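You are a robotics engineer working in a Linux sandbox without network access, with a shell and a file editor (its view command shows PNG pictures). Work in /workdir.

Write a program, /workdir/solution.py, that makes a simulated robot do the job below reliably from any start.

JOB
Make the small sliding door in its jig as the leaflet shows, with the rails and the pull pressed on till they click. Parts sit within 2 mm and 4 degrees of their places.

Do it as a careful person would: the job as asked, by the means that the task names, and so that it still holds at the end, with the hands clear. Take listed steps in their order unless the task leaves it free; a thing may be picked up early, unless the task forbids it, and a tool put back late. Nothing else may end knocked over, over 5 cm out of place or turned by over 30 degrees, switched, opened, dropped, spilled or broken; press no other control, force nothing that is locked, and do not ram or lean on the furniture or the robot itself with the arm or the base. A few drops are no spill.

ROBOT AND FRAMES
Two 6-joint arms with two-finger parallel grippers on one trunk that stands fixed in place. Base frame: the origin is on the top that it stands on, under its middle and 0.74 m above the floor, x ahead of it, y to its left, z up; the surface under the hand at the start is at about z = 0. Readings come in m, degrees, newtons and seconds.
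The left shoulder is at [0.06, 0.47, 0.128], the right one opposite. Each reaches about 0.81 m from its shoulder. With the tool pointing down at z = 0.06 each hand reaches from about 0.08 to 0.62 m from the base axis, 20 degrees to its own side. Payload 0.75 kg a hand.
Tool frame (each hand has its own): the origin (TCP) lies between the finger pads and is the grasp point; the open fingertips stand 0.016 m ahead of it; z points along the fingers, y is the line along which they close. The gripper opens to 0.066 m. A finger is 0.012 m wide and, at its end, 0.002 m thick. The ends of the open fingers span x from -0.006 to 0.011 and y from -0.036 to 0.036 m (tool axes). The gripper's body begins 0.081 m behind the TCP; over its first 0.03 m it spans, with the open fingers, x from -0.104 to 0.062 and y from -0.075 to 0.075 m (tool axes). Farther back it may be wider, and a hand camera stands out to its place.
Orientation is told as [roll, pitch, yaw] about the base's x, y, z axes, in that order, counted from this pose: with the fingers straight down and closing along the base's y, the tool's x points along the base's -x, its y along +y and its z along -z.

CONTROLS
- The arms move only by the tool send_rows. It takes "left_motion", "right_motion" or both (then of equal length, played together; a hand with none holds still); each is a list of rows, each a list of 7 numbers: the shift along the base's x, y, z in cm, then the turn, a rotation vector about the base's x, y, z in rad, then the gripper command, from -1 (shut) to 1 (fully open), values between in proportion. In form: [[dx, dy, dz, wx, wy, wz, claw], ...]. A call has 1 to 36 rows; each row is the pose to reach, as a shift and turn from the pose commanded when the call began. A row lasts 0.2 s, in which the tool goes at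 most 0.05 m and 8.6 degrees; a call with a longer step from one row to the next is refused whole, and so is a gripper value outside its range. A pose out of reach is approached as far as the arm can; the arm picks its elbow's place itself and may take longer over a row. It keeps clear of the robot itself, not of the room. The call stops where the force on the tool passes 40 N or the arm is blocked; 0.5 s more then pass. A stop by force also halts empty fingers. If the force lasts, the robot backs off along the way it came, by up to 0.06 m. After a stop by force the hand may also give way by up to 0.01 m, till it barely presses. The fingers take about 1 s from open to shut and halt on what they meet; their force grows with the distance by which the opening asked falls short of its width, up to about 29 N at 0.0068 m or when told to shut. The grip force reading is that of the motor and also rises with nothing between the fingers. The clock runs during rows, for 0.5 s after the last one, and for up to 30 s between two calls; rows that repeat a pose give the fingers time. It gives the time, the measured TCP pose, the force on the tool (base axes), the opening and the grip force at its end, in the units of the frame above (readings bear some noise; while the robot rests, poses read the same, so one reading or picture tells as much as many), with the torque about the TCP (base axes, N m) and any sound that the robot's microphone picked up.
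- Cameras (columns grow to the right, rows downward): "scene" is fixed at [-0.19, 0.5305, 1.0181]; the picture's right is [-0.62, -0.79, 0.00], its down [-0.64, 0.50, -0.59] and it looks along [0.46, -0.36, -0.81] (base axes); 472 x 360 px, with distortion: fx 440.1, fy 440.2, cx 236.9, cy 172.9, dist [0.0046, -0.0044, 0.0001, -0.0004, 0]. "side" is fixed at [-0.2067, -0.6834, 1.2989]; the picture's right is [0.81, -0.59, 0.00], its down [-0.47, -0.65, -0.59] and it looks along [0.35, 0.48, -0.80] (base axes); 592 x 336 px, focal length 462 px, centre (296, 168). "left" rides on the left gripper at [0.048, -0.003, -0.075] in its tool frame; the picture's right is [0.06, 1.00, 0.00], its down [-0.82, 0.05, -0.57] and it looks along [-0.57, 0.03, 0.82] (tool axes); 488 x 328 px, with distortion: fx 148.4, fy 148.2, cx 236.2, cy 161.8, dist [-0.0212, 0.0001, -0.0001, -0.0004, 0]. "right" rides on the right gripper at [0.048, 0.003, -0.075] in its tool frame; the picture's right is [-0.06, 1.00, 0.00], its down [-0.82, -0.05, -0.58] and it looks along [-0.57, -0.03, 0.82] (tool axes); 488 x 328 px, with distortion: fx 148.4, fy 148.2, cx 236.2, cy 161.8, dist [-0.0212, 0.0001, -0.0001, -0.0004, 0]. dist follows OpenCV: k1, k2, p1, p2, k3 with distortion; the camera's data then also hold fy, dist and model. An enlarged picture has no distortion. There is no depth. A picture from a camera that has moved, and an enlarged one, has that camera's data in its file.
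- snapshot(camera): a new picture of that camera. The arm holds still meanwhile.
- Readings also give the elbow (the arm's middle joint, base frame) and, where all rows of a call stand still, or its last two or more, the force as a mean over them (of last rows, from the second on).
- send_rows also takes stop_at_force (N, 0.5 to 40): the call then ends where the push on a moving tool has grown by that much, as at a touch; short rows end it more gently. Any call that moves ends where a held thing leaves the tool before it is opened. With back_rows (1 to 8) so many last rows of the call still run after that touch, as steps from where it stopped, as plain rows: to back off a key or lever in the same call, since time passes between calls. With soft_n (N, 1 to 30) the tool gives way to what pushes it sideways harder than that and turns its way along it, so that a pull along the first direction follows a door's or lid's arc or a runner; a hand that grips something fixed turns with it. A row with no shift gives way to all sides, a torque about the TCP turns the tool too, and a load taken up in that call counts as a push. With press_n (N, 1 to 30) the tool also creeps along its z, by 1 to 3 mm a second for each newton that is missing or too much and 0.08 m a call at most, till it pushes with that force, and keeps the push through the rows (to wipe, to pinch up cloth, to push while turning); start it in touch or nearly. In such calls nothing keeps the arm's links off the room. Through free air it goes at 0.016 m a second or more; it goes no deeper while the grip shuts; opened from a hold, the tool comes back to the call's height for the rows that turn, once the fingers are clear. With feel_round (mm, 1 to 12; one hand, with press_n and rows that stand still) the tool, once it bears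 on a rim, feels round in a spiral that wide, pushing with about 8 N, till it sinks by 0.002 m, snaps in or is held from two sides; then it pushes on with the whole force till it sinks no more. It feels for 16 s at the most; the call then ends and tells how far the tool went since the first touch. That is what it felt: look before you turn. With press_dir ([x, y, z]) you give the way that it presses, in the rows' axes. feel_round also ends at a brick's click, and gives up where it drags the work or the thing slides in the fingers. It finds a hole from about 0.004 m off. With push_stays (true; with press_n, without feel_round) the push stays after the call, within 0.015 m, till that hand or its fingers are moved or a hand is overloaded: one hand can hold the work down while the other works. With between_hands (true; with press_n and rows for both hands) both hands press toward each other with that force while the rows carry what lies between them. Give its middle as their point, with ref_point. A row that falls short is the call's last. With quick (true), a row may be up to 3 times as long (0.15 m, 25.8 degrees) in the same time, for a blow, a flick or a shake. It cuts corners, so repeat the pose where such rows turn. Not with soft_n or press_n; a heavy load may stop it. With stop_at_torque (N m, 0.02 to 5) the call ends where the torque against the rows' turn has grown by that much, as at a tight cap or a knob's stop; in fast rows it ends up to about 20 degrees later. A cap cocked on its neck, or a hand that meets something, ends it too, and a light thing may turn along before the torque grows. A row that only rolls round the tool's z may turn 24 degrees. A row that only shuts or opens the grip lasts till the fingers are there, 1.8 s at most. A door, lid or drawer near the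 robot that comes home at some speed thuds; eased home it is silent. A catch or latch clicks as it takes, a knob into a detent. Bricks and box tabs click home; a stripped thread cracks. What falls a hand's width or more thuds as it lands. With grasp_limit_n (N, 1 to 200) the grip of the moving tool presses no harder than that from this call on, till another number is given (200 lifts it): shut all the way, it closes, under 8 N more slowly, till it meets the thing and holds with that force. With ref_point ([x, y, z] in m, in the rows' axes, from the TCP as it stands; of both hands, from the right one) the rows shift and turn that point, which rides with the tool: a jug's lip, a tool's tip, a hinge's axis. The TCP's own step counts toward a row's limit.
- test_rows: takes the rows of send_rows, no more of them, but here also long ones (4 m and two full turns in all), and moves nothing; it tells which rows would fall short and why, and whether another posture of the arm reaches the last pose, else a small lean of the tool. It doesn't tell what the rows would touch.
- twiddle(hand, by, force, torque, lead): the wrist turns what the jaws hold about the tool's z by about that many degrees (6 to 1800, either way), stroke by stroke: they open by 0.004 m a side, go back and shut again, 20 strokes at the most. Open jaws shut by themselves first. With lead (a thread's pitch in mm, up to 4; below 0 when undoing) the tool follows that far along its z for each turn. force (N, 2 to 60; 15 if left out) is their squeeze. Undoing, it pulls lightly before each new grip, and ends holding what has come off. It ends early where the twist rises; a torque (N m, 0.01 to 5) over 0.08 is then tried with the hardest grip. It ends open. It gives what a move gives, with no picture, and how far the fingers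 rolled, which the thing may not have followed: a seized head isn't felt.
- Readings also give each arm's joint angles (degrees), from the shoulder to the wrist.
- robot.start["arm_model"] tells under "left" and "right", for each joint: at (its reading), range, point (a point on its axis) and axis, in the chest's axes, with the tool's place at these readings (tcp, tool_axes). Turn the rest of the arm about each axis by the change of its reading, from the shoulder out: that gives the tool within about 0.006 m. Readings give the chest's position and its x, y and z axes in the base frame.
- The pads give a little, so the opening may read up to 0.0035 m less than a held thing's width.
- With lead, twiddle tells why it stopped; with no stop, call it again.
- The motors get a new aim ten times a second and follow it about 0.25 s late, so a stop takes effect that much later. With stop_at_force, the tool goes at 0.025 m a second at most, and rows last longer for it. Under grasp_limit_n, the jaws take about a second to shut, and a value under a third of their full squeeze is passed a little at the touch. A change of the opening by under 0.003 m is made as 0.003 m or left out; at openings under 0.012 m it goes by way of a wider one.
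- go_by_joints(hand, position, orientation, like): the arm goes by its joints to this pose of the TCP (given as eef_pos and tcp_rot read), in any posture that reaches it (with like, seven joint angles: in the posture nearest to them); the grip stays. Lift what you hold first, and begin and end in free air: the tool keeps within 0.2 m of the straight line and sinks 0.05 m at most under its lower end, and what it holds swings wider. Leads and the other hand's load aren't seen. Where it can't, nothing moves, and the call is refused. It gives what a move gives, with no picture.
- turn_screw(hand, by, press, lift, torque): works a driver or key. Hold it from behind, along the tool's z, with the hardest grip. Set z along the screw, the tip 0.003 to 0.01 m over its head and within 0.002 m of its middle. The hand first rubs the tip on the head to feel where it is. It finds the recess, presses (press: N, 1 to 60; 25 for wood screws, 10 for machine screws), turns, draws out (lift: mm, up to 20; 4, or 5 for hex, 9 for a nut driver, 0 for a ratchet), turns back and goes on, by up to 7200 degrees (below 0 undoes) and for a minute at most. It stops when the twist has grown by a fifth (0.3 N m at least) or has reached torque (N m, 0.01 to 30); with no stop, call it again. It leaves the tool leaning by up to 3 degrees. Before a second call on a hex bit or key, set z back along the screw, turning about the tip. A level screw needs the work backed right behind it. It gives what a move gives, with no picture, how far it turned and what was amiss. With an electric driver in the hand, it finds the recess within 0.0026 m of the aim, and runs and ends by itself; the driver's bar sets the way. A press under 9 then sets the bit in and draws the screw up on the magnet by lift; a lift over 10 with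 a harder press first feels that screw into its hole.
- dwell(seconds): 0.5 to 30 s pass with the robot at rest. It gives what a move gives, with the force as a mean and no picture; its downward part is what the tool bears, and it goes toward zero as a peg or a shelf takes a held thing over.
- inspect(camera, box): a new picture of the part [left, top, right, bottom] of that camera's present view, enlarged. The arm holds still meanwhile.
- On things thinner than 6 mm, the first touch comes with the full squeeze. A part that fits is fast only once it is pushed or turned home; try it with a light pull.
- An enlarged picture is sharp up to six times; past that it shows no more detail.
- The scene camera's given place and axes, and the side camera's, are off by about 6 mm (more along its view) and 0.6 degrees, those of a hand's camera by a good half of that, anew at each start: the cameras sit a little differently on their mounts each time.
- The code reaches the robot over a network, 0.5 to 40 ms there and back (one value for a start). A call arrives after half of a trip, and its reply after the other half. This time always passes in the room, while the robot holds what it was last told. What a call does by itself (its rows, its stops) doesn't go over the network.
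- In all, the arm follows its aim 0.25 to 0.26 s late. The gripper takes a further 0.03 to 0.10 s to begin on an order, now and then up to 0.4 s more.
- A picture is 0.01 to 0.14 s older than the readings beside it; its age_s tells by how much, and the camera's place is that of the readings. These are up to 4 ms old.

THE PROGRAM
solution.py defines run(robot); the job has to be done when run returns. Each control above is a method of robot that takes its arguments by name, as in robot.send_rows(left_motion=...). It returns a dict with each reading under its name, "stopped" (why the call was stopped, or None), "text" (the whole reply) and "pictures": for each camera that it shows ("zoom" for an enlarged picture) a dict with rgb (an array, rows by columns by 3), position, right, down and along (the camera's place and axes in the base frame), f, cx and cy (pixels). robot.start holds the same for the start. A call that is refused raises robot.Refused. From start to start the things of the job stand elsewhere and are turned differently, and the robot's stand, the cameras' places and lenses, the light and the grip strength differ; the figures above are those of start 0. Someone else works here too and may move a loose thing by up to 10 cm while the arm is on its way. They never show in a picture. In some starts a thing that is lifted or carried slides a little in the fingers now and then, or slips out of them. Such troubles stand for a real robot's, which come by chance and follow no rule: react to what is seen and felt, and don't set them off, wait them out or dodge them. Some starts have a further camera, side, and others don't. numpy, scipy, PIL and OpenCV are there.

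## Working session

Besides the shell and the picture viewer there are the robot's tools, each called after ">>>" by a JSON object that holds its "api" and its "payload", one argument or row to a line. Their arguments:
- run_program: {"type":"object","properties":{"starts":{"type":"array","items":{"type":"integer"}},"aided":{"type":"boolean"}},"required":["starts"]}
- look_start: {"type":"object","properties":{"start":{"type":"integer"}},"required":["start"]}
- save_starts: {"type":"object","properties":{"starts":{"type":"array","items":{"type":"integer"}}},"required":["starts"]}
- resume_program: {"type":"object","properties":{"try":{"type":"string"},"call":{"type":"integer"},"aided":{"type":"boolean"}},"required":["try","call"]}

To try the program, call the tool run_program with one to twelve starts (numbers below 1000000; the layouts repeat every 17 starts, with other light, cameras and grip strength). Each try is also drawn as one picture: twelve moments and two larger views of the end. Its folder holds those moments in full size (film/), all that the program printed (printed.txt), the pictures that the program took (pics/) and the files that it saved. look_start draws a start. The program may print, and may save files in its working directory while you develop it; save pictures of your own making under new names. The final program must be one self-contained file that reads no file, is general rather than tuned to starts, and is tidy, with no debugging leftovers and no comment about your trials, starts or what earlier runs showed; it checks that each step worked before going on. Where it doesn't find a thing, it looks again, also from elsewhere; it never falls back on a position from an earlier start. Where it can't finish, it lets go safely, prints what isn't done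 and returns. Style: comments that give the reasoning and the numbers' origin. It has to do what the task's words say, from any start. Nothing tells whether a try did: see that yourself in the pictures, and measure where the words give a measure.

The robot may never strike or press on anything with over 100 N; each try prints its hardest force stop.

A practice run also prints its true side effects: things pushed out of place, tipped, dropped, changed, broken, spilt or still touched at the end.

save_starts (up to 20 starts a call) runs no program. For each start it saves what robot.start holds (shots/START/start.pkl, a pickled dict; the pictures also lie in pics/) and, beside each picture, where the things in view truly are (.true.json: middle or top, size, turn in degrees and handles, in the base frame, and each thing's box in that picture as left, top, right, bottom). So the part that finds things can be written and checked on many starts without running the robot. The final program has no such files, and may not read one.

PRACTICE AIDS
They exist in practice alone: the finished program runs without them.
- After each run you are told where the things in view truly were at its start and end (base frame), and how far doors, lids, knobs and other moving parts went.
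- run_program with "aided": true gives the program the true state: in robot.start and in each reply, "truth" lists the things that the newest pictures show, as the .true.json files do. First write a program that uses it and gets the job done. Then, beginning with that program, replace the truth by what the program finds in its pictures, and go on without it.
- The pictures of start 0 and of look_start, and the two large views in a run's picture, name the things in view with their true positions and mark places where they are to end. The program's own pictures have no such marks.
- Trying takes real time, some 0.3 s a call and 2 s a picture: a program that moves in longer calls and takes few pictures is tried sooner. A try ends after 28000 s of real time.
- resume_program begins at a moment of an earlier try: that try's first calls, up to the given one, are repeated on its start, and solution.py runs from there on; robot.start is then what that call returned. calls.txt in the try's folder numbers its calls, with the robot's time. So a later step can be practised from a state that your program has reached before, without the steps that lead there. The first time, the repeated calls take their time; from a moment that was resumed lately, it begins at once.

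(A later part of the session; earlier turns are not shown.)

```bash
cd /workdir/dev; sed -n 1,350p p5_job.py
```

```text
# ---------------------------------------------------------------- the job

# The leaflet's steps, each with the places of its parts in the door's frame.
STEPS = [(BLUE_STRIP, [flat(0, 0.0282, RECESS_Z)]),
         (RED_STRIP, [flat(0, -0.0282, RECESS_Z)]),
         (LONG_RAIL, [flat(0, y, CORE[2]) for y in (-0.0618, 0.0618)]),
         (SHORT_RAIL, [flat(x, 0, CORE[2], np.pi / 2) for x in (-0.140, 0.140)]),
         (PULL, [flat(HOLE_X, 0, CORE[2] - PULL.boss)])]
# Fingertips (x, y, z), heading and lean of the left hand for pictures that together cover its half of the table.
OVERVIEWS = [(0.25, 0.08, 0.30, 0, 0), (0.24, 0.08, 0.22, 0, 18), (0.30, 0.15, 0.28, -90, 0),
             (0.32, 0.50, 0.30, -90, 0), (0.24, 0.30, 0.27, 0, 18), (0.30, 0.30, 0.30, 0, -20)]
MEETING = np.array([0.27, 0, 0.22])  # where the hands pass a rail: between mast and leaflet, well over the table
HOVER = 0.04  # height of the last look; lower down, the part's own shadow merges with its outline
ASKEW = spread([2, 2, 3], [3, 1.5, 1])  # how a part may lie that was let go in its place
HOPELESS = 60  # the cost of a plan that is some 5 cm out of reach or would strike something
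TRIES = 8  # for each part

Plan = namedtuple("Plan", "cost arm grip goal direct")
# Where a fit finds too small a share of the edges, this block of the belief may have moved unforeseen, by this spread.
Surprise = namedtuple("Surprise", "below block cov")


class Part:
    """The part that is being worked on. Its pose is kept in the base frame or, while it is held, in the tool's."""

    def __init__(self, belief, kind, T, cov):
        self.belief, self.kind, self.upturned = belief, kind, False
        self.rest(T, cov)

    def rest(self, T, cov, holder=None):
        self.anchor, self.holder = T, holder
        self.belief.renew("part", self.about_grip(cov))

    def reverse(self):
        """Swaps the part's ends."""
        self.anchor = self.anchor @ flat(0, 0, 0, np.pi)
        self.belief.scale("part", np.array([-1, -1, 1, -1, -1, 1]))

    def about_grip(self, cov):
        """A held part turns about the fingertips, a lying one about its middle."""
        lever = adjoint(pose(carry(inv(self.anchor), TIP))) if self.holder else np.eye(6)
        return lever @ cov @ lever.T

    def where(self, mean):
        T = self.anchor @ from_vec(mean["part"])
        return self.holder.now.tool(mean) @ T if self.holder else T

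    @property
    def pose(self):
        return self.where(self.belief.mean)

    @property
    def held(self):
        return self.anchor @ from_vec(self.belief.mean["part"])


def lying_flat(mm, degrees):
    """The spread of a part on a level surface. That gives its height far better than any picture does."""
    return spread([mm, mm, 0.2], [0.15, 0.15, degrees])


class Job:
    def __init__(self, robot):
        self.belief, self.obstacles = Belief(), Obstacles()
        self.arms = [Arm(robot, side, self.belief, self.obstacles) for side in ("right", "left")]
        self.anchor = None  # the jig's pose as first found
        self.table = None  # the map of the table, for as long as it can be trusted
        self.fitted = []  # (kind, place) of the parts that are on the door
        self.origin, self.place = None, None  # where the present part was picked up, and where it is to go
        self.blocked = []  # where something was in the fingertips' way
        self.upset = set()  # the kinds of which a part may have fallen
        self.setbacks = Counter()
        self.variety = np.random.default_rng(0)

    def jig_at(self, mean):
        return self.anchor @ from_vec(mean["jig"])

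    def door_at(self, mean):
        return self.jig_at(mean) @ from_vec(mean["core"])

    @property
    def door(self):
        return self.door_at(self.belief.mean)

    def off(self, part, goal):
        return to_vec(inv(self.door @ goal) @ part.pose)

    def on_door(self, kind, T):
        spine = carry(inv(self.door) @ T, line((-kind.size[0], 0, 0), (kind.size[0], 0, 0)))
        return np.all(np.abs(spine[:, :2]) < JIG[:2], 1).any()

    def use(self, arm):
        for other in self.arms:
            if other is not arm:
                other.park()

    # ---- seeing

    def fit(self, arm, pictures, where, model):
        """Fits the edges of a body whose pose, for a mean of the belief, is where(mean)."""
        expected, cov = self.belief.predict(*self.from_camera(arm, where))
        return Fit(pictures, model, expected, 2 * cov)  # doubled, since the belief leaves out small errors

    def from_camera(self, arm, where):
        """A body's pose in an arm's camera as a function of the belief's mean, and the blocks that it depends on."""
        names = arm.names + [name for name in ("jig", "core", "part") if name in self.belief.mean]
        return lambda mean: inv(arm.now.camera(mean)) @ where(mean), names

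    def see(self, arm, pictures, where, model, share, surprise=None):
        """Takes a fit into the belief, if it finds at least that share of the edges."""
        fit, before = self.fit(arm, pictures, where, model), self.belief.cov.copy()
        first = fit.share()  #DEV
        if surprise and fit.share() < surprise.below:
            self.belief.loosen(surprise.block, surprise.cov)
            other = self.fit(arm, pictures, where, model)
            if other.share() > max(share, fit.share() + 0.1):
                fit = other
            else:
                self.belief.cov = before
        note('fit', fit=fit, what=where.__name__, good=fit.share() >= share and first == fit.share(), share=(first, fit.share()), d=to_vec(inv(where(self.belief.mean)) @ arm.camera @ fit.T) * U)  #DEV
        if fit.share() < share:
            return None
        self.belief.update(*self.from_camera(arm, where), fit)
        return fit

    def see_door(self, arm, pictures, part=None):
        """Fits the door with its jig, lest their edges be mixed up; the jig alone then shows the core's shift."""
        def model(eye):
            jig = inv(from_vec(self.belief.mean["core"]))
            edges = core_edges() + [edge.moved(jig, "jig", 0.8 * MM) for edge in jig_edges(eye)]
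            for number, (kind, place) in enumerate(self.fitted):
                for edge in kind.edges(carry(inv(place), eye)):
                    edge = edge.moved(place, str(number), LOOSE if isinstance(kind, Strip) else 0.2 * MM)
                    if isinstance(kind, Strip) or stands_out(edge, eye):
                        edges.append(edge)
            return edges, boxes

        boxes = {str(number): bulk(kind.size, place, MM) for number, (kind, place) in enumerate(self.fitted)}
        if part:
            boxes["part"] = bulk(part.kind.size, inv(self.door) @ part.pose, 1.5 * MM)
        # Only a fit that fails outright is put down to the arm: a poor one would just be bent onto the wrong edges.
        fit = self.see(arm, pictures, self.door_at, model, 0.45, Surprise(0.45, (arm.side, "play"), spread(3, 1)))
        boxes["core"] = bulk(CORE, np.eye(4), 0)
        if fit:
            self.see(arm, pictures, self.jig_at, lambda eye: (jig_edges(eye), boxes), 0.6)
        return fit

    def see_part(self, arm, pictures, part, surprise=lying_flat(8, 3)):
        black = isinstance(part.kind, Rail)
        share, ends = (0.4, 0.2) if part.kind is RED_STRIP else (0.5, 0.35)  # white blossoms break up its outline

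        def model(eye):
            edges = part.kind.edges(eye)
            if black and not part.holder:
                edges = [edge.moved(np.eye(4), edge.name, SHADE) for edge in edges]
            rails = [bulk(kind.size, inv(part.pose) @ self.door @ place, MM, as_backdrop=black)
                     for kind, place in self.fitted if isinstance(kind, Rail)]
            return edges, dict(enumerate(rails))

        fit = self.see(arm, pictures, part.where, model, share, Surprise(0.88, "part", part.about_grip(surprise)))
        # The long sides would fit just as well if the part had been moved along its length.
        return fit if fit and (np.sum(fit.names == "end") < 4 or fit.share("end") > ends) else None

    def find_door(self, arm, picture):
        """Finds the jig in one overview; the pull's hole tells which end is which."""
        for _, T in TableMap([(picture, arm.camera)]).jigs()[:2]:
            fits = [Fit([picture], lambda eye: (jig_edges(eye) + core_edges(), {}),
                        inv(arm.camera) @ T @ flat(0, 0, 0, turn), spread([6, 6, 12], 3)) for turn in (0, np.pi)]
            fit = max(fits, key=lambda fit: fit.share("hole"))
            if fit.share() > 0.45 and fit.hit.sum() > 50 and fit.share("hole") > 0.5:
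                T = arm.camera @ fit.T
                self.anchor = flat(*T[:2, 3], 0, yaw_of(T))
                self.belief.renew("jig", spread([50, 50, 0], [0, 0, 10]))
                self.belief.renew("core", spread([1, 1, 0], [0, 0, 0.4]))
                self.belief.update(lambda mean: inv(arm.now.camera(mean)) @ self.jig_at(mean), arm.names + ["jig"], fit)
                return

    def survey(self):
        """Maps the table with both hands' cameras. Seeing the jig from all these postures calibrates the arms."""
        views, first = [], self.anchor is None
        for arm in self.arms:
            self.use(arm)
            for number, overview in enumerate(OVERVIEWS):
                # Later surveys look from a little elsewhere, so that gloss and the hand's shadow fall differently.
                change = self.variety.uniform(-1, 1, 5) * (0.02, 0.03, 0, 15, 0)
                x, y, z, heading, lean = overview if first else overview + change
                arm.travel(hand_pose((x, y * arm.chain.sign, z), heading * DEG * arm.chain.sign, lean * DEG))
                if first and number in (0, 4):
                    arm.find_fingers()
                picture = arm.picture()
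                if self.anchor is None:
                    self.find_door(arm, picture)
                else:
                    self.see_door(arm, [picture])
                views.append((picture, arm.now))
        if self.anchor is None:
            raise Trouble("the jig wasn't found")
        self.table = TableMap([(picture, posture.camera(self.belief.mean)) for picture, posture in views])
        self.obstacles.leaflets = self.table.leaflet() or self.obstacles.leaflets
        note('present', of=[f"{kind.name[0]}{'+' if any(np.linalg.norm((place - p)[:3, 3]) < MM for _, p in self.fitted) else '-'}{self.table.likeness(kind, self.door @ place):.2f}" for kind, places in STEPS for place in places])  #DEV
        # A part in its place covers most of it with its colour; shadows and neighbours cover a fifth at most.
        self.fitted = [(kind, T) for kind, T in self.fitted if self.table.likeness(kind, self.door @ T) > 0.3]
        note('leaflet', at=[to_vec(T) * U for T in self.obstacles.leaflets], door=to_vec(self.door) * U); keep_map(self.table)  #DEV

    def look(self, arm, part, heading, aside):
        """Looks at a lying part from above the end that is behind the hand, or from as near there as the arm gets."""
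        options = []
        for back, up, share in itertools.product((0, -0.04, -0.08, 0.04), (0, 0.04), (1, 0.5)):
            tip = (-max(0.01, part.kind.size[0] - 0.06) - back, aside * share, 0.085 + up)
            tool = flat(*part.pose[:3, 3], heading) @ hand_pose(tip, 0)
            cost = (abs(back) + up) / 0.05 - share + self.strain(arm, arm.reachable(tool), FULL_STRETCH)
            options.append((cost, tool))
        self.use(arm)
        arm.travel(min(options, key=lambda option: option[0])[1])
        pictures = arm.pictures()
        if self.on_door(part.kind, part.pose):
            self.see_door(arm, pictures, part)
        return pictures

    def look_twice(self, arm, part, heading):
        """Looks from either side, which also tells how high and how level the part lies."""
        pictures = self.look(arm, part, heading, -0.055)
        camera = inv(self.door) @ arm.camera
        later = self.look(arm, part, heading, 0.055)
        for picture in pictures:
            picture.since = inv(self.door @ camera) @ arm.camera
        return pictures + later

    def view(self, arm, part, heading, fallen=False):
        """Measures a lying part; one that may have fallen can lie aslant or upside down, and a rail on its edge."""
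        kind = part.kind
        pictures = self.look_twice(arm, part, heading) if fallen else self.look(arm, part, heading, 0)
        expected = inv(arm.camera) @ part.pose
        standing = fallen and isinstance(kind, Rail) and kind.fit_on_edge(pictures, expected)
        if standing:
            self.topple(arm, arm.camera @ standing.T @ flat(0, 0, 2 * kind.size[1]), heading)
            raise Trouble(f"the {kind.name} stood on its edge")
        if fallen and isinstance(kind, Pull):
            part.upturned = kind.lies_upturned(pictures, expected)
            part.kind = UPTURNED_PULL if part.upturned else PULL
        fit = self.see_part(arm, pictures, part, spread(8, [*kind.tilt, 3]) if fallen else lying_flat(8, 3))
        if fallen: note('lies', kind=part.kind.name, at=to_vec(inv(self.door) @ part.pose) * U)  #DEV
        if not fit:
            raise NotThere(f"the {kind.name} isn't where it was expected")
        if fallen and isinstance(kind, Rail):
            part.upturned = kind.lies_upturned(pictures, fit.T)
        return pictures, fit.T

    def locate(self, kind, places):
        """The next part of this kind, confirmed and measured from close by."""
        found = self.table.parts(kind, [(other, self.door @ place) for other, place in self.fitted], self.obstacles)
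        note('seen', kind=kind.name, at=[np.r_[score * 100, to_vec(T)[[0, 1, 5]] * U[[0, 1, 5]]] for score, T in found])  #DEV
        found = [raised(T, CORE[2] if self.on_door(kind, T) else kind.rest_z) for _, T in found]
        # Of the likeliest ones, one that lies loose on the door goes first, since it is in the way.
        found[:len(places)] = sorted(found[:len(places)],
                                     key=lambda T: (not self.on_door(kind, T), self.plans(kind, T, places)[0].cost))
        for T in found:
            plan = self.plans(kind, T, places)[0]
            if plan.cost > HOPELESS:
                continue
            part = Part(self.belief, kind, T, lying_flat(9, 4))
            may_have_fallen = self.on_door(kind, T) or kind in self.upset
            try:
                pictures, seen = self.view(plan.arm, part, heading_of(T @ plan.grip), may_have_fallen)
            except NotThere:
                continue
            if isinstance(kind, Strip) and kind.lies_reversed(pictures, seen):
                part.reverse()
            self.table.taken.append((kind, T))
            return part
        raise Trouble(f"no {kind.name} was found within reach")

    def sight(self, arm, part, door=True):
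        """Measures how a part sits in the fingers, and where the door is under it."""
        pictures = arm.pictures()
        self.belief.loosen("part", part.about_grip(spread([0.3, 0.05, 1], [0.2, 1, 0.05])))
        # Between the pads a part can only slide and pivot in their plane.
        if not self.see_part(arm, pictures, part, spread([4, 0.3, 4], [1, 5, 0.3])):
            raise Trouble(f"the {part.kind.name} isn't in the fingers as it should be")
        note('held', tip=carry(inv(part.held), TIP) * 1000, turn=to_vec(DOWN @ part.held)[3:] / DEG)  #DEV
        if door and not self.see_door(arm, pictures, part):
            raise Trouble("the door can't be made out")

    # ---- planning

    def strain(self, arm, tool, stretch):
        """A cost that sets in beyond this stretch, beyond 140 degrees of roll, or within 25 mm of an obstacle."""
        over = [(arm.chain.stretch(tool) - stretch) / 0.02, (abs(arm.chain.roll(tool)) - 140 * DEG) / (20 * DEG),
                (0.025 - self.obstacles.room([tool], HAND_BALLS)[0]) / 0.02]
        return 3 * np.sum(np.maximum(over, 0) ** 3)

    def finger_room(self, kind, T, grip):
        """The opening for a grip: narrowed, till 4 mm a side are left, if a finger would land on the jig or a rail."""
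        rails = [(other.size, place) for other, place in self.fitted if isinstance(other, Rail)]
        blocks = [(size[:2] + POCKET_GAP, inv(self.door @ place) @ T @ grip)
                  for size, place in (rails if self.on_door(kind, T) else [(JIG, np.eye(4))])]
        opening = kind.opening
        while opening > 2 * kind.size[1] + 9 * MM:
            backs = TIP + np.array([(-1, -1, 0), (-1, 1, 0), (1, -1, 0), (1, 1, 0)]) * (0.008, opening / 2 + 0.008, 0)
            if not any(np.all(np.abs(carry(tool, backs)[:, :2]) < half, 1).any() for half, tool in blocks):
                break
            opening -= 2 * MM
        return opening

    def destination(self, kind, T, arm, grip, places):
        """The best goal for a part taken from pose T with this grip.

        Where this arm or this grip won't do for its place, it is laid on the middle of the door, within reach of both.
        """
        tip, lean = carry(grip, TIP), np.arccos(min(1, -grip[2, 2]))
        # Pressing needs an upright hand, fingertips that don't stand out below and have room beside the other rails,
        # and the near end in the camera's view.
        able = isinstance(kind, Strip) or (lean < 10 * DEG and tip[2] > kind.tip_z - 5 * MM
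                                           and (kind is PULL or kind.size[0] - abs(tip[0]) > 0.02)
                                           and kind.size[0] - tip @ grip[:3, 0] < 0.061)
        goals = [(place, True) for place in places if able]
        if not isinstance(kind, Strip):
            midway = np.clip(inv(self.door)[0, 3], -0.06, 0.045) * (kind is not LONG_RAIL)
            goals.append((flat(midway, 0, CORE[2]), False))
        plans = []
        for (place, direct), turn in itertools.product(goals, np.arange(0, 2 * np.pi, kind.period or np.pi / 4)):
            goal = place @ flat(0, 0, 0, turn)
            tool = self.door @ goal @ grip
            swing = abs(arm.chain.roll(tool) - arm.chain.roll(T @ grip)) + abs(arm.chain.roll(tool))
            cost = self.strain(arm, tool, 0.563) if direct else self.strain(arm, tool, 0.575) + 4
            plans.append(Plan(cost + 0.1 * swing, arm, grip, goal, direct))
        return min(plans, key=lambda plan: plan.cost)

    def plans(self, kind, T, places):
        """The ways to take a part at pose T onto the door, cheapest first. A grip is the tool in the part's frame."""
        headings = np.arange(0, 2 * np.pi, np.pi if kind.period else np.pi / 4)
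        plans = []
        for arm, heading, back, lean in itertools.product(self.arms, headings, kind.grips, (0, -15, 15, -30, 30)):
            grip = flat(0, 0, 0, heading) @ hand_pose((-back, 0, kind.tip_z + 0.005 * abs(lean) * DEG), 0, lean * DEG)
            cost = self.strain(arm, T @ grip, 0.575) + abs(back - kind.grips[0]) / 0.03 + abs(lean) / 20
            cost += (kind.opening - self.finger_room(kind, T, grip)) / (2 * MM)
            tips = fingertips(T @ grip, kind.opening)
            cost += 2 * sum(np.linalg.norm(tips - spot, axis=1).min() < 0.02 for spot in self.blocked)
            cost += self.variety.uniform(1, max([1, *self.setbacks.values()])) - 1  # what failed twice isn't repeated
            plan = self.destination(kind, T, arm, grip, places) if cost < HOPELESS else Plan(1, arm, grip, None, False)
            plans.append(plan._replace(cost=plan.cost + cost))
        return sorted(plans, key=lambda plan: plan.cost)

    def choose(self, part, places):
        """The cheapest plan that the robot's own check allows; one that leaves no room for 5 mm of error costs more."""
        options = [(plan.cost + 4 * (not room), room, plan) for plan in self.plans(part.kind, part.pose, places)[:40]
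                   for room in (5 * MM, 0) if plan.cost < HOPELESS]
        for _, room, plan in sorted(options, key=lambda option: option[0]):
```

```bash
cd /workdir/dev; sed -n 351,700p p5_job.py
```

```text
            self.use(plan.arm)
            if plan.arm.allows(part.pose @ plan.grip, room):
                return plan
        raise Trouble(f"the {part.kind.name} lies out of reach")

    # ---- doing

    def pick(self, part, arm, grip):
        kind = part.kind
        self.view(arm, part, heading_of(part.pose @ grip))
        arm.travel(raised(part.pose @ grip, HOVER))
        if not self.see_part(arm, arm.pictures(), part):
            raise Trouble(f"the {kind.name} has moved")
        arm.grip(self.finger_room(kind, part.pose, grip))
        over = arm.steer(raised(part.pose @ grip, 0.016), within=1.5 * MM)
        if over:
            arm.steer(part.pose @ grip, within=4 * MM)
        arm.ease()
        held = inv(arm.tool) @ part.pose
        along, _, up, _, pitch, _ = to_vec(grip @ held)
        if not over or kind.tip_z - up > kind.size[2] - MM:
            self.blocked.extend(fingertips(part.pose @ grip, kind.opening))
            raise Trouble(f"the fingers can't get down beside the {kind.name}")
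        arm.grip(0)
        if isinstance(kind, Rail) and arm.holds(kind.size[2]):
            top = flat(*carry(arm.tool, TIP)[:2], part.pose[2, 3] + 2 * kind.size[1], heading_of(arm.tool))
            self.release(arm)
            self.topple(arm, top, yaw_of(top))
            raise Trouble(f"the {kind.name} stood on its edge")
        if not arm.holds(2 * kind.size[1]):
            raise Trouble(f"the fingers missed the {kind.name}")
        note('gripped', w=arm.now.opening, miss=to_vec(grip @ held) * U, tip=carry(inv(held), TIP) * 1000)  #DEV
        # The closing fingers centre the part and square it up, so only the errors in their plane remain.
        held = inv(grip) @ pose((along, 0, up), (0, pitch, 0)) if kind.period else shifted(held, (0, -held[1, 3], 0))
        part.rest(held, spread([3 if isinstance(kind, Rail) else 1, 1, 1], [1, 1, 0.5]), arm)
        arm.load, self.origin = part, part.pose
        arm.rise()
        self.sight(arm, part, door=False)

    def topple(self, arm, top, heading):
        """Tips over a rail that stands on its edge: shut fingertips draw its top sideways, and at 11 mm it falls."""
        tool = hand_pose(top[:3, 3], heading)
        arm.travel(raised(tool, HOVER))
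        arm.grip(0)
        if arm.steer(raised(tool, 0.006)):
            arm.sink(top[2, 3] - 0.01, pose(TIP))
            arm.drag(top[:3, 1] * self.variety.choice((-0.016, 0.016)))
        self.withdraw(arm)

    def turn_over(self, part):
        """Passes an upturned part to the other hand, which takes it from the opposite side.

        A hand tilts only while it faces the other one; tilting and turning at once could flip its wrist over.
        """
        def facing(arm, distance, lean=0.0):
            return hand_pose(MEETING + (0, distance * arm.chain.sign, 0), -90 * DEG * arm.chain.sign, lean)

        giver, clear = part.holder, pose((0, 0, -0.06))
        taker = next(arm for arm in self.arms if arm is not giver)
        x, heading = carry(inv(part.held), TIP)[0], heading_of(inv(part.held))
        # The taker's fingers keep clear of the giver's: 3 cm farther along a rail, or 70 degrees round the pull.
        if isinstance(part.kind, Rail):
            kind, tip, roll = part.kind, (x - np.copysign(0.03, x), 0, -2 * MM), 0
        else:
            kind, tip, roll = PULL, (0, 0, 3 * MM), 70 * DEG * taker.chain.sign
        grip = hand_pose(tip, roll - heading)
        for arm in giver, taker:
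            arm.travel(facing(arm, 0.2))
        try:
            giver.move(facing(giver, 0, -90 * DEG))
            goal = part.pose @ pose((0, 0, part.kind.size[2]), (np.pi, 0, 0)) @ grip
            taker.move(goal @ clear)
            taker.steer(goal @ clear)
            taker.steer(goal)
            note('meet', miss=gap(goal, taker.tool) * U, j=taker.now.angles / DEG, g=giver.now.angles / DEG); taker.picture()  #DEV
            taker.grip(0)
            if not taker.holds(2 * kind.size[1]):
                raise Trouble(f"the other hand missed the {kind.name}")
            giver.load, taker.load, part.kind, part.upturned = None, part, kind, False
            part.rest(inv(grip), spread([8, 1, 8], [1, 4, 0.5]), taker)
            self.origin = self.door @ self.destination(kind, part.pose, taker, grip, []).goal
        finally:
            for arm in sorted(self.arms, key=lambda arm: arm is part.holder):
                if not arm.load:
                    arm.grip(FULL_OPENING)
                    arm.move(arm.tool @ clear, step=0.01)
                arm.move(facing(arm, 0.2 if arm.load else 0.3))
        self.use(taker)
        taker.travel(raised(self.origin, 1.5 * HOVER) @ grip)
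        self.sight(taker, part)

    def lower(self, part, arm, touch):
        """Brings a held part down to a pose in the door's frame."""
        # Right over its place, a short rail would hide the door's end from the camera, and the pull its hole.
        inward = -0.025 * np.sign(touch[0, 3]) * (part.kind is SHORT_RAIL)
        tool = self.door @ shifted(touch, (inward, 0, HOVER)) @ inv(part.held)
        arm.travel(tool @ pose((-0.02 * (part.kind is PULL), 0, 0)))
        self.sight(arm, part)
        if not arm.steer(arm.over(self.door @ touch, 0.012), part.held):
            raise Trouble(f"the {part.kind.name} can't be brought over its place")
        arm.sink(touch[2, 3] + 0.006, part.held)
        arm.align(self.door @ touch, part.held, part.kind.size[0] * bool(part.kind.period), 0.5 * MM)
        note('hover', d=self.off(part, touch) * U)  #DEV
        arm.sink(touch[2, 3], part.held)
        note('touch', d=self.off(part, touch) * U, push=arm.now.push)  #DEV

    def put(self, part, plan):
        kind, arm, goal = part.kind, plan.arm, plan.goal
        if isinstance(kind, Strip):
            # The fingers find no room in the recess: the strip drops in from just above, a little toward its own wall.
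            drop = kind.travel + 2 * MM - min(0, carry(inv(part.held), TIP)[2])
            above = shifted(goal, (0, -0.6 * MM * kind.notch_side, drop))
            self.lower(part, arm, above)
            arm.align(self.door @ raised(above, self.off(part, above)[2]), part.held, kind.size[0], 0.6 * MM)
        elif not plan.direct:
            self.lower(part, arm, goal)
        elif kind is PULL:
            # The fingers reach under the flange, so they only start the plug in the hole; let go, it drops the rest.
            self.lower(part, arm, raised(goal, kind.travel))
            arm.sink(CORE[2] + MM, pose(TIP))
        else:
            self.insert(part, arm, goal)
        note('down', d=self.off(part, goal) * U, push=arm.now.push, k=arm.clicked)  #DEV
        if plan.direct:
            part.rest(self.door @ raised(goal, kind.travel / 4), ASKEW)
        else:
            part.rest(self.door @ goal, lying_flat(3, 2))
        self.release(arm)

    def insert(self, part, arm, goal):
        """Gets a rail onto its pegs and presses it down as hard as the grip allows."""
        def astray():
            return np.linalg.norm(self.off(part, goal)[:2]) > 4.5 * MM

        def entered():
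            return arm.clicked or (self.off(part, goal)[2] < PEG_HEIGHT / 2 and not astray())

        for _ in range(3):
            self.lower(part, arm, raised(goal, part.kind.travel))
            arm.sink(goal[2, 3] - 0.01, part.held, 12)
            note('light', d=self.off(part, goal) * U, push=arm.now.push, k=arm.clicked)  #DEV
            for _ in range(2):  # a short rail may catch twice: on the long rails and on its pegs
                arm.feel(3, lambda: entered() or astray())
            on_pegs = entered()  # judged before the harder push, under which the rail may shift in the fingers
            note('light', d=self.off(part, goal) * U, push=arm.now.push, k=arm.clicked)  #DEV
            if not astray():
                arm.sink(goal[2, 3] - 0.01, part.held, IN_GRIP)
            if on_pegs or arm.clicked:
                break
            arm.back_off()
        else:
            raise Trouble(f"the {part.kind.name} won't go down into its place")
        for twist in (0.7, -1.4, 2.1, -2.8, 1.4):  # lets the far end find the second peg
            if not arm.clicked:
                arm.bend(np.eye(6)[5] * twist * DEG)
                arm.sink(goal[2, 3] - 0.01, part.held, IN_GRIP)
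                note('twist', d=self.off(part, goal) * U, push=arm.now.push, k=arm.clicked)  #DEV

    def release(self, arm):
        arm.load = None
        arm.ease()
        arm.grip(min(FULL_OPENING, arm.now.opening + 0.014))  # no wider, with other parts close by
        arm.rise()
        arm.grip(FULL_OPENING)
        if self.anchor is not None:
            self.belief.loosen("core", spread([0.7, 0.7, 0], [0, 0, 0.2]))

    def touch(self, point, yaw):
        """Sets shut fingertips on a point of the door, with the arm that does it most easily."""
        tips, options = pose(TIP), []
        for arm, turn in itertools.product(self.arms, (0, np.pi)):
            tool = hand_pose(point, yaw + turn)
            cost = self.strain(arm, self.door @ tool, 0.54) + 0.1 * abs(arm.chain.roll(self.door @ tool))
            options.append((cost + 0.5 * arm.parked, arm, tool))
        _, arm, tool = min(options, key=lambda option: option[0])
        self.use(arm)
        arm.travel(self.door @ raised(tool, HOVER))
        if not self.see_door(arm, [arm.picture()]):
            raise Trouble("the door can't be made out")
        arm.grip(0)
        if not arm.steer(arm.over(self.door @ tool @ tips, 0.012), tips):
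            raise Trouble("the fingertips can't get over the door")
        arm.align(self.door @ tool @ tips, tips, 0, MM)
        arm.sink(RECESS_Z - 0.01, tips)
        return arm

    def withdraw(self, arm):
        arm.back_off()
        self.release(arm)

    def press(self, kind, T):
        """Presses on the middle of a part at pose T in the door's frame."""
        def deep_enough():
            # The fingertips stand in the pull's cup. If it has tipped on the hole's rim, they are some 7 mm too high.
            return kind is not PULL or carry(arm.tool, TIP)[2] < CORE[2] - kind.boss + kind.floor_z + 4 * MM

        arm = self.touch((*T[:2, 3], CORE[2] + kind.size[2]), yaw_of(T) * bool(kind.period))
        for _ in range(3):
            arm.feel(6, deep_enough)
            arm.sink(0, pose(TIP))
        arm.sink(0, pose(TIP), FIRM)
        note('pressed', at=carry(inv(self.door @ T) @ arm.tool, TIP) * 1000, push=arm.now.push, k=arm.clicked)  #DEV
        self.withdraw(arm)

    def fasten(self, part):
        """Presses a part that sits in its place, unless it has clicked already; tells whether it has clicked."""
        if not self.clicked:
            self.press(part.kind, inv(self.door) @ part.pose)
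            self.belief.loosen("part", ASKEW)
        return self.clicked

    def settle(self, part):
        """Slides a strip with the fingertips till it lies flat in the recess, along its own wall."""
        kind, place, outward = part.kind, self.place, -part.kind.notch_side
        for _ in range(6):
            off = carry(inv(self.door @ place) @ part.pose, corners(kind)) - corners(kind)
            note('settle', off=off * 1000)  #DEV
            ends = off.reshape(2, 2, 3).mean(1)
            level = off[:, 2].max() < 2 * MM  # a corner on the recess's rim would be 4 mm high
            if level and np.abs(ends[:, :2]).max() < 1.3 * MM and min(ends[:, 1] * outward) > -0.4 * MM:
                return True
            ways = (0, 0.5 * MM * outward) - ends[:, :2]
            worse = np.abs(ways[:, 1]).argmax()
            x, way = (0.16 * worse - 0.08, ways[worse]) if np.ptp(ways[:, 1]) > 2 * MM else (0, ways.mean(0))
            arm = self.touch(carry(place, (x, 0, kind.size[2] + 0.002)), 0)
            arm.drag(self.door[:3, :2] @ way * (1 + 1.5 * MM / np.linalg.norm(way)))
            heading = heading_of(arm.tool)
            self.withdraw(arm)
            part.rest(part.pose, ASKEW)
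            self.view(arm, part, heading, fallen=True)
        return False

    def nearly_at(self, part, places):
        for place in places:
            off = inv(self.door @ place) @ part.pose
            turn = wrap(yaw_of(off), part.kind.period) if part.kind.period else 0
            if np.linalg.norm(off[:2, 3]) + abs(turn) * part.kind.size[0] < part.kind.nearly:
                return place
        return None

    def install(self, kind, places):
        """Brings one part to one of these places; a rail or the pull is there once it has clicked."""
        part = self.locate(kind, places)
        for _ in range(4):
            self.place = None if part.upturned else self.nearly_at(part, places)
            if self.place is not None and (self.settle(part) if isinstance(kind, Strip) else self.fasten(part)):
                return
            plan = self.choose(part, places)
            note('plan', kind=kind.name, cost=plan.cost, arm=plan.arm.side, at=to_vec(part.pose) * U, grip=to_vec(plan.grip @ DOWN) * U, goal=to_vec(plan.goal)[[0, 1, 5]] * U[[0, 1, 5]], direct=plan.direct)  #DEV
            self.pick(part, plan.arm, plan.grip)
            if part.upturned:
                self.turn_over(part)
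            plan = self.destination(kind, part.pose, part.holder, inv(part.held), places)
            self.place = plan.goal
            self.put(part, plan)
            heading = heading_of(plan.arm.tool)
            if plan.direct and not isinstance(kind, Strip) and self.fasten(part):
                return
            self.view(plan.arm, part, heading, fallen=plan.direct)
        raise Trouble(f"the {kind.name} doesn't stay where it is put")

    @property
    def clicked(self):
        return any(arm.clicked for arm in self.arms)

    @property
    def loosened(self):
        """Whether fewer clicks still hold than there are rails and pulls on the door."""
        return sum(arm.clicks for arm in self.arms) < sum(not isinstance(kind, Strip) for kind, _ in self.fitted)

    def listen_anew(self):
        for arm in self.arms:
            arm.clicked = False

    def let_go(self, arm):
        """Lays a held part back where it was picked up, or failing that straight down, and lifts the hand clear."""
        with suppress(Trouble):
            arm.ease()
            if arm.load:
                arm.travel(raised(self.origin, 0.025) @ inv(arm.load.held))
                arm.steer(self.origin, arm.load.held, 4 * MM)
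                arm.load = None
        with suppress(Trouble):
            if arm.load:
                arm.sink(0, pose(TIP))
        with suppress(Trouble):
            if not arm.parked:
                self.release(arm)

    def missing(self):
        """The steps that are left, each with its free places."""
        steps = [(kind, [place for place in places
                         if all(np.linalg.norm((place - done)[:3, 3]) > MM for _, done in self.fitted)])
                 for kind, places in STEPS]
        if 0 < self.setbacks[RED_STRIP] <= self.setbacks[BLUE_STRIP]:
            steps[:2] = steps[1::-1]  # a fallen red strip may hide the blue one from its second check
        return [(kind, places) for kind, places in steps if places]

    def recover(self, trouble):
        """After any trouble the hands let go, and the table is mapped anew, since things may have moved."""
        print(f"Setback: {trouble}.")
        note('TROUBLE', why=trouble if isinstance(trouble, Trouble) else 'BUG ' + __import__('traceback').format_exc()[-700:].replace('\n', ' '))  #DEV
        self.table = None
        for arm in self.arms:
            self.let_go(arm)

    def attempt(self, kind, places):
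        """One go at the next part."""
        self.listen_anew()
        try:
            if self.table is None:
                self.survey()
            self.install(kind, places)
        except Exception as trouble:  # whatever went wrong, the hands have to let go safely
            self.recover(trouble)
            if not self.clicked:
                self.setbacks[kind] += 1
                self.upset.add(kind)
                if kind is RED_STRIP:
                    self.fitted = []  # the blue strip lies loose as yet, so it is checked again
                return
        note('DONE', kind=kind.name)  #DEV
        self.fitted.append((kind, self.place))
        self.setbacks[kind] = 0

    def check(self):
        """Looks the finished door over. A part that was heard to come off may still sit in its place, unclicked."""
        try:
            self.survey()
            for kind, place in self.fitted:
                if self.loosened and not isinstance(kind, Strip):
                    self.listen_anew()
                    self.press(kind, place)
        except Trouble as trouble:
            self.recover(trouble)


def run(robot):
    job = Job(robot)
    while job.missing() and max(job.setbacks.values(), default=0) < TRIES:
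        job.attempt(*job.missing()[0])
        if not job.missing():
            job.check()
    for arm in job.arms:
        with suppress(Trouble):
            arm.park()
    left = [kind.name for kind, places in job.missing() for _ in places] + ["a part that came loose"] * job.loosened
    print("Not done: " + ", ".join(left) + "." if left else "The door is assembled.")
```

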